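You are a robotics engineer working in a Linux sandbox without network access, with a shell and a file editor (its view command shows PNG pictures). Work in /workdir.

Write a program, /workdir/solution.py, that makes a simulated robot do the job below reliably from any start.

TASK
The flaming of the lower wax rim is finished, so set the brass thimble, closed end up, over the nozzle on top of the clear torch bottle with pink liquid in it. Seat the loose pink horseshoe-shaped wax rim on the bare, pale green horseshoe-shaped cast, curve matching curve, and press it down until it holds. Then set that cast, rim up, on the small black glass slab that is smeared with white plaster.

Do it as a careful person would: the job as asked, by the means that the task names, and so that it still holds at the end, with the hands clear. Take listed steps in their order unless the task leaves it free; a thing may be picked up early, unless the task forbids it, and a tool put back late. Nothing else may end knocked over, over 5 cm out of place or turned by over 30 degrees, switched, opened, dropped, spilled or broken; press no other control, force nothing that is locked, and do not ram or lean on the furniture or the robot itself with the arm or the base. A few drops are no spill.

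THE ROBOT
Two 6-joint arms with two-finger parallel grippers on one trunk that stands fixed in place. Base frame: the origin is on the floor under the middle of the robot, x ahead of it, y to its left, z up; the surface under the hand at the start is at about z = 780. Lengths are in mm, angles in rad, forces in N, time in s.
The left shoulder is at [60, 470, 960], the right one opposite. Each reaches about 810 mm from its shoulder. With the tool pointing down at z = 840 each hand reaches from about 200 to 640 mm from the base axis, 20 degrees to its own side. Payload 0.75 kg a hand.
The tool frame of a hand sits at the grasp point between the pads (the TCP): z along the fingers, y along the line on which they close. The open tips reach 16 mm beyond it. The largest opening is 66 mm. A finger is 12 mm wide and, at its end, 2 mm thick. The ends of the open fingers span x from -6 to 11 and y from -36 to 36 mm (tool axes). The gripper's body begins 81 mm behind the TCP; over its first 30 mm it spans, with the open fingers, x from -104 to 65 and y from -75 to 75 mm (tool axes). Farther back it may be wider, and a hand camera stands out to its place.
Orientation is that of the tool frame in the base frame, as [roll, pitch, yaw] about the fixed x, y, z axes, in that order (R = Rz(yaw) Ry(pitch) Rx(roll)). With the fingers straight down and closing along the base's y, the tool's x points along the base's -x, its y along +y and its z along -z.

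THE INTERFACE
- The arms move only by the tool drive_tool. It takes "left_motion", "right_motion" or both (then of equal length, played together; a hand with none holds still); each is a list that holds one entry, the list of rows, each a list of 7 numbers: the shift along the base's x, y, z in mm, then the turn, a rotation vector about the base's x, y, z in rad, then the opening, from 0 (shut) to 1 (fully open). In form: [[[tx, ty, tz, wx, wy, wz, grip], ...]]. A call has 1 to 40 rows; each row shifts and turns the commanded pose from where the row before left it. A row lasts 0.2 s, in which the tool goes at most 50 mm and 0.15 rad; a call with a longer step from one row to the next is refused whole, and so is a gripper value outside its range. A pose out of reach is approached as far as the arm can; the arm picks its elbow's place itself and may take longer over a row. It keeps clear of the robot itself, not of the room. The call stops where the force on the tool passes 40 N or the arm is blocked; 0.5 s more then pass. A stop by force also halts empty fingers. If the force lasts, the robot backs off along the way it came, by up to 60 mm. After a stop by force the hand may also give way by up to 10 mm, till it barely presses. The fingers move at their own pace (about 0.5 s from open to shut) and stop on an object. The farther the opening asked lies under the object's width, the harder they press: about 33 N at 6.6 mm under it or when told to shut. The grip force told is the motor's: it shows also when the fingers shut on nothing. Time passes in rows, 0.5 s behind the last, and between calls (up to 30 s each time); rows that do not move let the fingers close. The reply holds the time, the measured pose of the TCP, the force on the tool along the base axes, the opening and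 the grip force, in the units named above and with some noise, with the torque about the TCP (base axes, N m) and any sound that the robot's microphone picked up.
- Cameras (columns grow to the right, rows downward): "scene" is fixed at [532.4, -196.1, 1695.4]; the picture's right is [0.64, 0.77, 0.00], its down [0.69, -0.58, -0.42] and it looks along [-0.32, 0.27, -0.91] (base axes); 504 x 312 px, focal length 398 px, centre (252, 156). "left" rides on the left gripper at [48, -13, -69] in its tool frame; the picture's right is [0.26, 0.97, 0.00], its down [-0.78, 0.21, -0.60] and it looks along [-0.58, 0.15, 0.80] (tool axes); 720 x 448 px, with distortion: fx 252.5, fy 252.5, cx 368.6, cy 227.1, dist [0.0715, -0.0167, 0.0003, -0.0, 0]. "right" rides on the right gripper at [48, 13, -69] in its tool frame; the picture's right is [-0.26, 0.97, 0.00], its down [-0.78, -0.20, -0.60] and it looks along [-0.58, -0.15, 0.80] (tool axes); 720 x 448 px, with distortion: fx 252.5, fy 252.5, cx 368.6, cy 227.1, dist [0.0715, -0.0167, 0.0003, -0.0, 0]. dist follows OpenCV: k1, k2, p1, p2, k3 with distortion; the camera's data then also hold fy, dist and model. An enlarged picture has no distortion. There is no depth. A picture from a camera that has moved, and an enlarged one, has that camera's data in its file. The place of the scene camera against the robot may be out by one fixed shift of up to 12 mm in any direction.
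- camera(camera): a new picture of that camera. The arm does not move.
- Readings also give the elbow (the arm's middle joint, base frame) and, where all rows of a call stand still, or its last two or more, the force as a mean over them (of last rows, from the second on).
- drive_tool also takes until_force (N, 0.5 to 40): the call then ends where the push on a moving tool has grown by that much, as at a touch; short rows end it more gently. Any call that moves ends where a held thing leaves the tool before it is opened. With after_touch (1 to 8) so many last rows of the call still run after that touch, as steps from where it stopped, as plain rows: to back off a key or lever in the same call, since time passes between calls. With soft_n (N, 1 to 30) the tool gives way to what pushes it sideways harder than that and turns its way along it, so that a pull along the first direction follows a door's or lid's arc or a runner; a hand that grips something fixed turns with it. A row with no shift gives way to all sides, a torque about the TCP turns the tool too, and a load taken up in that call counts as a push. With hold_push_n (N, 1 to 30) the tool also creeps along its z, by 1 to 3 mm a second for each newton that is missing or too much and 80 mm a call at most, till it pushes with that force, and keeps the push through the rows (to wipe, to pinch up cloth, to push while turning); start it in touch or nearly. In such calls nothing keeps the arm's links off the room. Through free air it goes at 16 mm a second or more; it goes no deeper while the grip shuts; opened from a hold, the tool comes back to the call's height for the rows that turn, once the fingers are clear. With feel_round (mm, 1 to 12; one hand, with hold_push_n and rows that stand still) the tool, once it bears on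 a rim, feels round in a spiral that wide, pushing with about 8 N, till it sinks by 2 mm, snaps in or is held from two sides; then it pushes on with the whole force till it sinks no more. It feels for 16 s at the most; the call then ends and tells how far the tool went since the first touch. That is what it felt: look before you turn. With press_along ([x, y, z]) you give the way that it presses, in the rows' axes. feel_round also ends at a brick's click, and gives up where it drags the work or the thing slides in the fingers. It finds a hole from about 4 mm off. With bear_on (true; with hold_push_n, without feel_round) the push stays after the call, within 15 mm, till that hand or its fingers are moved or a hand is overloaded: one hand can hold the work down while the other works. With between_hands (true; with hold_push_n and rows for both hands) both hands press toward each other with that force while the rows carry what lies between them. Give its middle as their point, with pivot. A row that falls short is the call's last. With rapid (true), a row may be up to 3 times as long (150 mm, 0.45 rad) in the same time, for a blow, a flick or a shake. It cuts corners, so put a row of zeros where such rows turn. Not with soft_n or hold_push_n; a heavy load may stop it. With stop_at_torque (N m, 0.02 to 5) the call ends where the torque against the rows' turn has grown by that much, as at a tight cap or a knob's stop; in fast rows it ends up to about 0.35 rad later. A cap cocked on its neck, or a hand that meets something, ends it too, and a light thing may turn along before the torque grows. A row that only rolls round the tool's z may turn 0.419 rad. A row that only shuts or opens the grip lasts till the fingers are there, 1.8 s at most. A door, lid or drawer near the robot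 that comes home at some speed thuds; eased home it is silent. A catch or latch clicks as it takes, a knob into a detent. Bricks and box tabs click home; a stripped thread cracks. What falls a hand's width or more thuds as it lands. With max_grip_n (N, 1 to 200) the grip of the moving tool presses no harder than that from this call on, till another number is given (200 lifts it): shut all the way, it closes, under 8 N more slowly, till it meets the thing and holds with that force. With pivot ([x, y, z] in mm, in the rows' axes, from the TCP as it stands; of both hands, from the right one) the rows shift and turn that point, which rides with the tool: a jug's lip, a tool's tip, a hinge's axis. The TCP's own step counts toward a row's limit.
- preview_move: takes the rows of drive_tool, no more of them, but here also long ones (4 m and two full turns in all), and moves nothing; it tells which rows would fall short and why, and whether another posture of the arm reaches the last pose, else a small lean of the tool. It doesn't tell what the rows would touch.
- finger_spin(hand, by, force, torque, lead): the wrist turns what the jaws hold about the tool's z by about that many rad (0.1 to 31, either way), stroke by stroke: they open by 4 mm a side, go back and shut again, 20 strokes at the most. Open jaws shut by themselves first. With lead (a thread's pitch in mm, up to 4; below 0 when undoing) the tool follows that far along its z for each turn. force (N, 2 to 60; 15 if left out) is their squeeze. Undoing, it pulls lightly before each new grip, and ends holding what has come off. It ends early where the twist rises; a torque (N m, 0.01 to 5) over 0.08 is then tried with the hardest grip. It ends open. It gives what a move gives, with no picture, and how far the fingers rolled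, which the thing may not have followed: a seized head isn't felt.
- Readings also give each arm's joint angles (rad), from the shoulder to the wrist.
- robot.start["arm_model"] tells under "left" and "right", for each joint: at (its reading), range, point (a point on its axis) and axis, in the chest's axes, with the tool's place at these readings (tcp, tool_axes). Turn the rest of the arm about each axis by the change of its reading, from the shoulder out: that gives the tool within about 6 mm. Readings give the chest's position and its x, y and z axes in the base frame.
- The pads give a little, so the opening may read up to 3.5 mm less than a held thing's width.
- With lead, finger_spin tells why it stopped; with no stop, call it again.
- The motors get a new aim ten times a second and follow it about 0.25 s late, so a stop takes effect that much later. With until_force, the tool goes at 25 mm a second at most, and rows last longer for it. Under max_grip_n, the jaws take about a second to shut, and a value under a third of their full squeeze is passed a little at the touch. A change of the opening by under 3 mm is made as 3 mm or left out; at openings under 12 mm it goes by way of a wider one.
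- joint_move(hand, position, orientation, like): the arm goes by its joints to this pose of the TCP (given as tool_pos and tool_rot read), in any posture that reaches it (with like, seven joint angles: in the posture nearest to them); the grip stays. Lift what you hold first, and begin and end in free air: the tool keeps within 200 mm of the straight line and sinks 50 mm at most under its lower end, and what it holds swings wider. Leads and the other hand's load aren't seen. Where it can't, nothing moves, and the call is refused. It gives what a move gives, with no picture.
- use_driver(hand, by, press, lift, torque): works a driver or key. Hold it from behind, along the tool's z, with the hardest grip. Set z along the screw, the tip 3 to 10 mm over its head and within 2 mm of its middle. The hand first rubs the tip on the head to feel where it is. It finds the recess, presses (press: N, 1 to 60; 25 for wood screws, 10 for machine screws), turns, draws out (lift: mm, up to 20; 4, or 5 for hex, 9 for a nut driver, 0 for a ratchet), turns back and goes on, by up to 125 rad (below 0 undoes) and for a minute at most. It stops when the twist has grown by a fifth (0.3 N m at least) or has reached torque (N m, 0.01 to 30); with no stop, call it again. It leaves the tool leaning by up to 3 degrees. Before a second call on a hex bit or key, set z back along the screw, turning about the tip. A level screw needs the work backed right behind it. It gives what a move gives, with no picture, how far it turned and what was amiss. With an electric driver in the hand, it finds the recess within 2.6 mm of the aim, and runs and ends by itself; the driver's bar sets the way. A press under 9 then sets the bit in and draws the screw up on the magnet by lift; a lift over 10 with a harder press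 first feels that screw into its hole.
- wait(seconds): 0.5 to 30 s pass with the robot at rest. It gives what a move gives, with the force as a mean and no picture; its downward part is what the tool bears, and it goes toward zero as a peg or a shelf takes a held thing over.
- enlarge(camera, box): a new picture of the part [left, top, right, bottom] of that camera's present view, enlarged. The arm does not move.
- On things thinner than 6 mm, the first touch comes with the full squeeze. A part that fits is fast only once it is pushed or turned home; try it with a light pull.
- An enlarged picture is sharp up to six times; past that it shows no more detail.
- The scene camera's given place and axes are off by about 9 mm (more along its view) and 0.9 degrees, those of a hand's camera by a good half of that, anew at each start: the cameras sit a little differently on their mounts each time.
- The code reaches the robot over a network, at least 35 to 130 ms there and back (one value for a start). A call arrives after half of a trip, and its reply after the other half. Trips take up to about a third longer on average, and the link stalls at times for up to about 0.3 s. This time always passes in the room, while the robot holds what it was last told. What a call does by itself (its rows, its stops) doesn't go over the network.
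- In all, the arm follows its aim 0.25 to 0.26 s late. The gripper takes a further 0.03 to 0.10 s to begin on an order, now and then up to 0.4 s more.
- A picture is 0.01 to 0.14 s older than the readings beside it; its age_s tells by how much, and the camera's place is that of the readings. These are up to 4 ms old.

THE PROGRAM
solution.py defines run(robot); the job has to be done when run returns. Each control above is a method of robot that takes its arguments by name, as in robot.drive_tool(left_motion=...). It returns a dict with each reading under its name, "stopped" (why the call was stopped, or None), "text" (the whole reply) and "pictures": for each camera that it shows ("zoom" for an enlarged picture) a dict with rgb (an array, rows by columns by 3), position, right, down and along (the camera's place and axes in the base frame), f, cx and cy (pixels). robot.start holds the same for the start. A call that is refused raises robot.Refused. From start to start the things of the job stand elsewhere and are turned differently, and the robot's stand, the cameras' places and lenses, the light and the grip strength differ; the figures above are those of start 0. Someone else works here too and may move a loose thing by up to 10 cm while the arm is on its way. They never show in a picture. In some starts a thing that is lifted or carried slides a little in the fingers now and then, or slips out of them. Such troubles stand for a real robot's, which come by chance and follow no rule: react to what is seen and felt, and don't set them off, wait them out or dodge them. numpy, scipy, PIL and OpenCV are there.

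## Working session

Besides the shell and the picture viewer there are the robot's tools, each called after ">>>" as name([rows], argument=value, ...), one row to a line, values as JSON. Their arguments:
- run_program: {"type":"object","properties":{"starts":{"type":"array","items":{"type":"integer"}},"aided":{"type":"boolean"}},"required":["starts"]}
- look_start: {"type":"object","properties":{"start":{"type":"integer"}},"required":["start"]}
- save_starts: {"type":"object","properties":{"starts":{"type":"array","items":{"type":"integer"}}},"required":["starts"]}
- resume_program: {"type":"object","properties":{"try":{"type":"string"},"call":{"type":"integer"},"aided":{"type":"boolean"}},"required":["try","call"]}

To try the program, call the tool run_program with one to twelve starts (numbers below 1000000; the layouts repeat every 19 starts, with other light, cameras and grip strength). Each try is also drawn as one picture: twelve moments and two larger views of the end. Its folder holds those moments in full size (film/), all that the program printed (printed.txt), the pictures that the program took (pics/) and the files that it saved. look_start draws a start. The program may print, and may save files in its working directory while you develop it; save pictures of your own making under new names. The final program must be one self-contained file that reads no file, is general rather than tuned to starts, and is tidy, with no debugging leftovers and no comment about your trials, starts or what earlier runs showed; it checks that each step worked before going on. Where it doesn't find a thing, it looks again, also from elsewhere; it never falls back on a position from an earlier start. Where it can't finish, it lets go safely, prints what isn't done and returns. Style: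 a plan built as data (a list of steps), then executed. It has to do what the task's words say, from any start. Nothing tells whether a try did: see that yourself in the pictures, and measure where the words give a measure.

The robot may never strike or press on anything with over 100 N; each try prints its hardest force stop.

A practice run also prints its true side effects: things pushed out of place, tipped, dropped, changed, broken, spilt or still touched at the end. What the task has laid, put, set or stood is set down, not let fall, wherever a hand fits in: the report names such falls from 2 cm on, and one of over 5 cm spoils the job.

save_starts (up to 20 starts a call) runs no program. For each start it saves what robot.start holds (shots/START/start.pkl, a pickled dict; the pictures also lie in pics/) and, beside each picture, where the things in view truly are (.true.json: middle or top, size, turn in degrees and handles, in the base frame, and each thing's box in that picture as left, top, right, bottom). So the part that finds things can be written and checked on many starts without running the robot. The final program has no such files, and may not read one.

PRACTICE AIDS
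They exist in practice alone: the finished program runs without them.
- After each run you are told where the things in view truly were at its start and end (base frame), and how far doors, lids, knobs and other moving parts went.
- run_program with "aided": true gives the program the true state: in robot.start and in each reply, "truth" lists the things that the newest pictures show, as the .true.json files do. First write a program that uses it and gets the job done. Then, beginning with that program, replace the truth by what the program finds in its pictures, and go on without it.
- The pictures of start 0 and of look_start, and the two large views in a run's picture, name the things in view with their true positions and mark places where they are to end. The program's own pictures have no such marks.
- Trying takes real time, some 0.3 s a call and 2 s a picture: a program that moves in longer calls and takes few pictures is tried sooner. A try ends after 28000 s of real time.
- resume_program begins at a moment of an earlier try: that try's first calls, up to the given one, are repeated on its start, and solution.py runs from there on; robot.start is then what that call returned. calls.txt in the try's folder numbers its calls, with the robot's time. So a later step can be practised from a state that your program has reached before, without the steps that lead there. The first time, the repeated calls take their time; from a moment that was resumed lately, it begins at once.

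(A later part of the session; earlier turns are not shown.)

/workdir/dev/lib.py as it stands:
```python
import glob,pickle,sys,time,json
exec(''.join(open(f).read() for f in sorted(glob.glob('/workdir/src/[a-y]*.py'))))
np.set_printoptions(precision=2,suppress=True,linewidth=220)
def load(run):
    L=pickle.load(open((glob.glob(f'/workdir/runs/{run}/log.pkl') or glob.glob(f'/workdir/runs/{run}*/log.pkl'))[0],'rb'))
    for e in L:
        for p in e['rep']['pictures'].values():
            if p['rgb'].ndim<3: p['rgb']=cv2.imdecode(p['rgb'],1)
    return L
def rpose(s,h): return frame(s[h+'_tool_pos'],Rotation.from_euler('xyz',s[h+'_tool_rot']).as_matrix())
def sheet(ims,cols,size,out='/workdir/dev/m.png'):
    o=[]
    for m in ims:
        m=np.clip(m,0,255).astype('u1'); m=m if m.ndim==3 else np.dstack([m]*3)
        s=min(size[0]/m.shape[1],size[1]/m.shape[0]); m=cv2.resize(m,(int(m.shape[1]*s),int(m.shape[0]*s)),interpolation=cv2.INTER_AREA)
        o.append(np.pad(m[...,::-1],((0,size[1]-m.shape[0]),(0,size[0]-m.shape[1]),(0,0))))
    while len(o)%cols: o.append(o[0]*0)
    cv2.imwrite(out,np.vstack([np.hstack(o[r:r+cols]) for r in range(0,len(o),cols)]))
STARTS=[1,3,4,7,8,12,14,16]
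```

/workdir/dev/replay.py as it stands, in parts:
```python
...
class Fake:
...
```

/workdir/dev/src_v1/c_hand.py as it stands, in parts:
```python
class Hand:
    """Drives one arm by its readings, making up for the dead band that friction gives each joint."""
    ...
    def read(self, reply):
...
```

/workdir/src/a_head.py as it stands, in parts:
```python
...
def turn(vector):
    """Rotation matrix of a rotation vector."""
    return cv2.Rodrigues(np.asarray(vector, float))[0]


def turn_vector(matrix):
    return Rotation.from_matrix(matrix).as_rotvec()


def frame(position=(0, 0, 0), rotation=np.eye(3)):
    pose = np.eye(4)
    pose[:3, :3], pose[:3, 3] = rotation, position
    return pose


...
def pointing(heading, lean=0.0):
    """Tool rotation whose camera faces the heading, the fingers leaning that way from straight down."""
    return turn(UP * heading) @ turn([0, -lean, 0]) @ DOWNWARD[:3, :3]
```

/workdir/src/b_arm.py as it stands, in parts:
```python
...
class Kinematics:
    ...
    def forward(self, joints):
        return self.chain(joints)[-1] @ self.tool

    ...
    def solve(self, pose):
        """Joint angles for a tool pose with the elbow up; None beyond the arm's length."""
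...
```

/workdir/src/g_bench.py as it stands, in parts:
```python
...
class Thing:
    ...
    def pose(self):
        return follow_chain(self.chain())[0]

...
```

```bash
cd /workdir/dev && cat > stiff6.py <<'E'
from replay import *
from scipy.optimize import least_squares
D=[]
for n,s in enumerate([s for s in STARTS if s!=3]):
    L=load(f'008_start{s}')
    rb=Fake(L[0]['rep']); H={k:Hand(rb,k) for k in('left','right')}; aim={k:h.pose.copy() for k,h in H.items()}; st={k:h.pose.copy() for k,h in H.items()}
    for k in H: print(s,k,(turn_vector(st[k][:3,:3].T@pointing(0))*1000).round(),end='; ')
    for e in L[1:]:
        if e['f']!='drive_tool': continue
        for k,h in H.items():
            if k+'_motion' in e['k']:
                rows=np.array(e['k'][k+'_motion'][0]); q0=h.joints; K=h.kinematics
                for r in rows: aim[k]=frame(aim[k][:3,3]+r[:3],turn(r[3:6])@aim[k][:3,:3])
                h.read(e['rep']); D.append((2*n+(k=='left'),K,aim[k],h.joints,np.sign(h.joints-q0),h.pose,st[k],h.joints-q0,len(rows)))
print()
for i,K,a,q,sg,P,st,dq,nr in D[:34]:
    a=a.copy(); a[:3,:3]=a[:3,:3]@st[:3,:3].T@pointing(0)
    band=np.array([4,17,10,2,5,3])/1000
    E=K.forward(q+sg*band)
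    print(i,nr,'q',q.round(1),'dq',dq.round(1),'pos',(a-E)[:3,3].round(1),'rot base',(turn_vector(a[:3,:3]@E[:3,:3].T)*1000).round(),'tool',(turn_vector(E[:3,:3].T@a[:3,:3])*1000).round(),'j',((K.solve(a)-q-sg*band)*1000).round())
E
python3 stiff6.py
```

```text
1 left [ 9. -9. -2.]; 1 right [-13.  -5.  -2.]; 4 left [11. -9. -2.]; 4 right [-14.  -7.   2.]; 7 left [ 7. -7. -2.]; 7 right [-13.  -5.  -2.]; 8 left [13. -5. -0.]; 8 right [ -6. -10.   1.]; 12 left [ 8. -7. -0.]; 12 right [-12.  -5.   2.]; 14 left [ 7. -5. -2.]; 14 right [-12.  -7.  -2.]; 16 left [ 9. -5. -1.]; 16 right [-15. -11.   0.]; 
1 8 q [ 0.7 -0.5  2.1  0.   1.6  0.1] dq [ 0.  -0.4  0.6  0.  -0.2 -0.6] pos [ 1.7 -1.1 -1.5] rot base [-3. -7.  5.] tool [-2. -7. -5.] j [  1.   2.   3.  -2. -13.   6.]
0 18 q [ 0.8  0.5  1.3  0.1  1.1 -0.5] dq [-0.3  0.1  0.3  0.1 -0.6 -1.5] pos [2.  2.8 5.9] rot base [ 17. -29.  -1.] tool [ 22. -25.  -5.] j [  5. -14.   8. -10. -26.   5.]
0 16 q [ 0.7  0.8  1.2  0.6  1.3 -1.8] dq [-0.2  0.2 -0.1  0.5  0.2 -1.3] pos [1.9 3.3 3.4] rot base [ 25. -28.  -1.] tool [ 32.  -2. -19.] j [  2. -15.  17.  10. -33. -21.]
0 38 q [ 1.   0.7  1.3 -0.4  1.1  1.6] dq [ 0.3 -0.1  0.1 -1.  -0.2  3.3] pos [ 4.6  4.9 10.2] rot base [ 26. -16.  -8.] tool [-25.  -6.  18.] j [ -2.  -9. -19.  -1.  -1.   7.]
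0 19 q [ 0.7 -0.5  2.   0.   1.6  0.1] dq [-0.3 -1.1  0.7  0.4  0.5 -1.5] pos [ 1.1  2.  -6.7] rot base [  2. -12.   7.] tool [  5. -11.  -8.] j [ 10.  -1.  23.  -6. -33.   2.]
1 21 q [ 0.7  0.6  0.9  0.   1.1 -0. ] dq [ 0.1  1.1 -1.2  0.  -0.5 -0.1] pos [ 1.8  0.5 11.1] rot base [-13. -21.   4.] tool [ -7. -24.  -1.] j [ -1. -13.  -5.  -6.  -5.   3.]
1 5 q [ 0.7  0.7  0.8  0.2  1.2 -0.3] dq [-0.   0.  -0.   0.1  0.  -0.3] pos [ 0.9 -2.  11.6] rot base [-16. -25.  -0.] tool [-10. -26.   6.] j [  3. -15.  -4.  -4. -11.   1.]
1 4 q [ 0.7  0.6  0.9  0.1  1.  -0.1] dq [ 0.  -0.   0.1 -0.1 -0.1  0.2] pos [ 2.5  0.2 19.9] rot base [-25. -31.   4.] tool [ -8. -39.  -1.] j [ -2. -23. -12.  -3.  -5.   2.]
1 17 q [ 0.8  0.4  1.6  0.2  0.7 -0.4] dq [ 0.1 -0.3  0.7  0.1 -0.3 -0.2] pos [  3.4  -2.2 -10.3] rot base [7. 9. 7.] tool [ 1. 10. -9.] j [ -2.  29. -12.   1.  -7.   4.]
1 10 q [ 0.9  0.7  1.2  0.   1.2 -0.8] dq [ 0.   0.3 -0.4 -0.1  0.5 -0.5] pos [ 4.5 -4.3  7.7] rot base [-18. -19.   6.] tool [-22. -16.  -5.] j [ -0.  -7. -14.  -3.  -6.   6.]
1 28 q [ 1.1  0.6  1.5 -0.8  0.9  1.7] dq [ 0.2 -0.1  0.3 -0.8 -0.3  2.5] pos [ 4.4 -5.8 12.6] rot base [-30. -13.   2.] tool [ 25.  -8. -20.] j [ -3. -14. -19.   3.  -1.  -2.]
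1 38 q [ 0.6  0.1  1.9  0.4  1.1 -1.7] dq [-0.5 -0.5  0.4  1.2  0.2 -3.4] pos [ 3.2 -3.9  2.9] rot base [-17. -23.  -3.] tool [-25.  -4.  14.] j [  3.  -4.  -3.   7. -18. -11.]
1 20 q [0.8 0.2 2.1 0.  0.7 0. ] dq [ 0.2  0.1  0.2 -0.4 -0.4  1.7] pos [ 4.6 -4.7  3.3] rot base [-12. -14.   7.] tool [ -2. -19.  -6.] j [  2.   1. -14.  -5.  -6.  12.]
1 16 q [ 0.5  0.3  2.1  0.8  0.5 -1.3] dq [-0.3  0.1 -0.1  0.8 -0.2 -1.3] pos [ 4.6 -3.5  3.1] rot base [-11. -23.  -1.] tool [-15. -18.  10.] j [  3.   0.  -6.  21. -16. -24.]
1 23 q [ 0.7  0.5  1.2 -0.2  1.1  0.7] dq [ 0.1  0.2 -0.8 -1.   0.6  2. ] pos [ 3.6 -1.7  9. ] rot base [-15. -25.   3.] tool [ 12. -26.  -8.] j [  0. -10.  -7.  -6. -11.   7.]
1 22 q [ 0.5  0.8  1.   0.2  1.4 -1.2] dq [-0.1  0.2 -0.2  0.4  0.3 -1.9] pos [ 3.1 -3.8  8.6] rot base [-12. -26.  -4.] tool [-26.  -9.   9.] j [  4. -11.  -8.  -2.  -9.  -1.]
1 19 q [ 0.7 -0.5  2.  -0.   1.5  0.1] dq [ 0.2 -1.2  1.1 -0.2  0.2  1.3] pos [ 2.6 -1.9 -1.9] rot base [ -7. -12.   6.] tool [ -1. -14.  -5.] j [  1.   1.   6.  -2. -21.   7.]
3 12 q [ 0.7 -0.5  2.   0.   1.6  0.1] dq [-0.4 -0.6  0.8  0.  -0.1 -1. ] pos [ 2.6 -1.3 -4.5] rot base [ 1. -8. -6.] tool [-5. -6.  6.] j [  2.   6.  11.  -5. -22.  -4.]
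2 15 q [ 0.8  0.4  1.5  0.   1.3 -0.2] dq [-0.3  0.1  0.4  0.  -0.5 -1.3] pos [2.8 2.7 2.7] rot base [ 11. -20.   4.] tool [ 11. -19.  -4.] j [  3.  -4.  -3.  -6. -14.   1.]
2 8 q [ 0.8  0.3  1.8  0.1  0.7 -0.3] dq [-0.  -0.1  0.4  0.1 -0.6 -0.1] pos [3.8 4.3 4.3] rot base [ 17. -27.  -4.] tool [ 14. -29.  -1.] j [  5.  -5.  -1. -12. -26.  14.]
2 20 q [ 0.6  0.4  1.9  0.5  0.7 -1.3] dq [-0.1  0.   0.   0.4  0.1 -1. ] pos [5.6 5.7 4. ] rot base [ 16. -33.  -9.] tool [ 33. -17.  -5.] j [  7.  -4.  -5.   3. -31.   2.]
2 32 q [ 0.9  0.3  1.3 -0.2  0.9  0.4] dq [ 0.2 -0.  -0.5 -0.7  0.2  1.6] pos [  2.6   1.2 -17.6] rot base [-11.  10.  -4.] tool [ 5. 14.  1.] j [ -2.  22.  19.  -5. -27.  10.]
2 7 q [ 0.9  0.6  1.  -0.2  1.3  0.7] dq [-0.   0.2 -0.3  0.   0.5  0.3] pos [0.5 2.2 6.3] rot base [ 12. -17.  -2.] tool [ -8. -20.   4.] j [ 4. -9. -2. -7. -8.  7.]
2 7 q [ 0.8  0.6  0.9 -0.   1.4  0.1] dq [-0.   0.  -0.   0.2  0.  -0.5] pos [0.1 2.  6.6] rot base [ 17. -17.   3.] tool [ -3. -24.  -3.] j [  3. -15.   7.  -1. -17.  -0.]
2 18 q [ 0.7 -0.5  2.   0.   1.6  0.1] dq [-0.2 -1.1  1.1  0.   0.2 -0.1] pos [ 2.1  1.7 -5. ] rot base [ 4. -9. -2.] tool [  2. -10.   2.] j [  2.   2.  15.  -2. -27.   4.]
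3 18 q [ 1.   0.5  1.3 -0.1  1.1  0.3] dq [ 0.4  1.  -0.7 -0.1 -0.5  0.2] pos [ 1.7 -2.8  5.5] rot base [-16. -18.  -0.] tool [ -1. -24.   0.] j [  3.  -9.  -0. -10. -14.   6.]
3 16 q [ 1.   0.7  1.2  0.   1.2 -0.3] dq [-0.   0.2 -0.2  0.1  0.1 -0.6] pos [ 1.4 -3.6  4. ] rot base [-16. -21.  -1.] tool [-15. -22.   2.] j [  5.  -9.   4.  -9. -19.   6.]
3 18 q [ 1.   0.5  1.7  0.2  0.5 -0.3] dq [-0.  -0.2  0.5  0.1 -0.8  0. ] pos [  0.7  -3.  -10.5] rot base [10. -5.  0.] tool [-8.  6.  4.] j [  6.  29. -12. -24. -14.  22.]
3 23 q [ 1.   0.2  1.8 -0.5  1.1  1.8] dq [-0.  -0.2  0.1 -0.6  0.7  2. ] pos [ 3.2 -5.1  3.2] rot base [-19. -16.   0.] tool [ 22.  -2. -11.] j [  2.   1. -11.  -5. -12.  10.]
3 5 q [ 0.9  0.4  1.8 -0.4  1.   1.8] dq [-0.   0.1  0.1  0.1 -0.2  0. ] pos [ 4.3 -6.2  3.2] rot base [-17. -11.   2.] tool [19.  2. -8.] j [  0.   3. -19.   1.  -3.   2.]
3 35 q [ 0.6  0.2  2.2  0.9  0.4 -1.3] dq [-0.3 -0.2  0.3  1.2 -0.6 -3.1] pos [ 4.3 -4.5  2.5] rot base [-15. -22.   3.] tool [-14. -22.   5.] j [  4.   3.  -6.  40. -19. -37.]
3 25 q [ 0.8  0.6  1.2 -0.5  0.9  0.9] dq [ 0.2  0.3 -0.9 -1.3  0.5  2.2] pos [ 2.5 -2.1  8.7] rot base [-16. -22.  -0.] tool [ 10. -25.  -6.] j [  1.  -9.  -4. -13. -11.  11.]
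3 15 q [ 0.7  0.7  1.2  0.1  1.  -0.3] dq [-0.2  0.1 -0.1  0.6  0.1 -1.2] pos [ 2.4 -3.9  8.6] rot base [-17. -31.   0.] tool [-14. -32.   5.] j [  5. -15.   6.  -6. -26.   4.]
3 20 q [ 0.7 -0.5  2.  -0.   1.6  0.1] dq [ 0.  -1.2  0.9 -0.2  0.6  0.4] pos [ 1.6 -2.1 -3.9] rot base [ -3. -11.   2.] tool [ -4. -11.  -2.] j [  7.   1.  12.  -5. -24.  10.]
```

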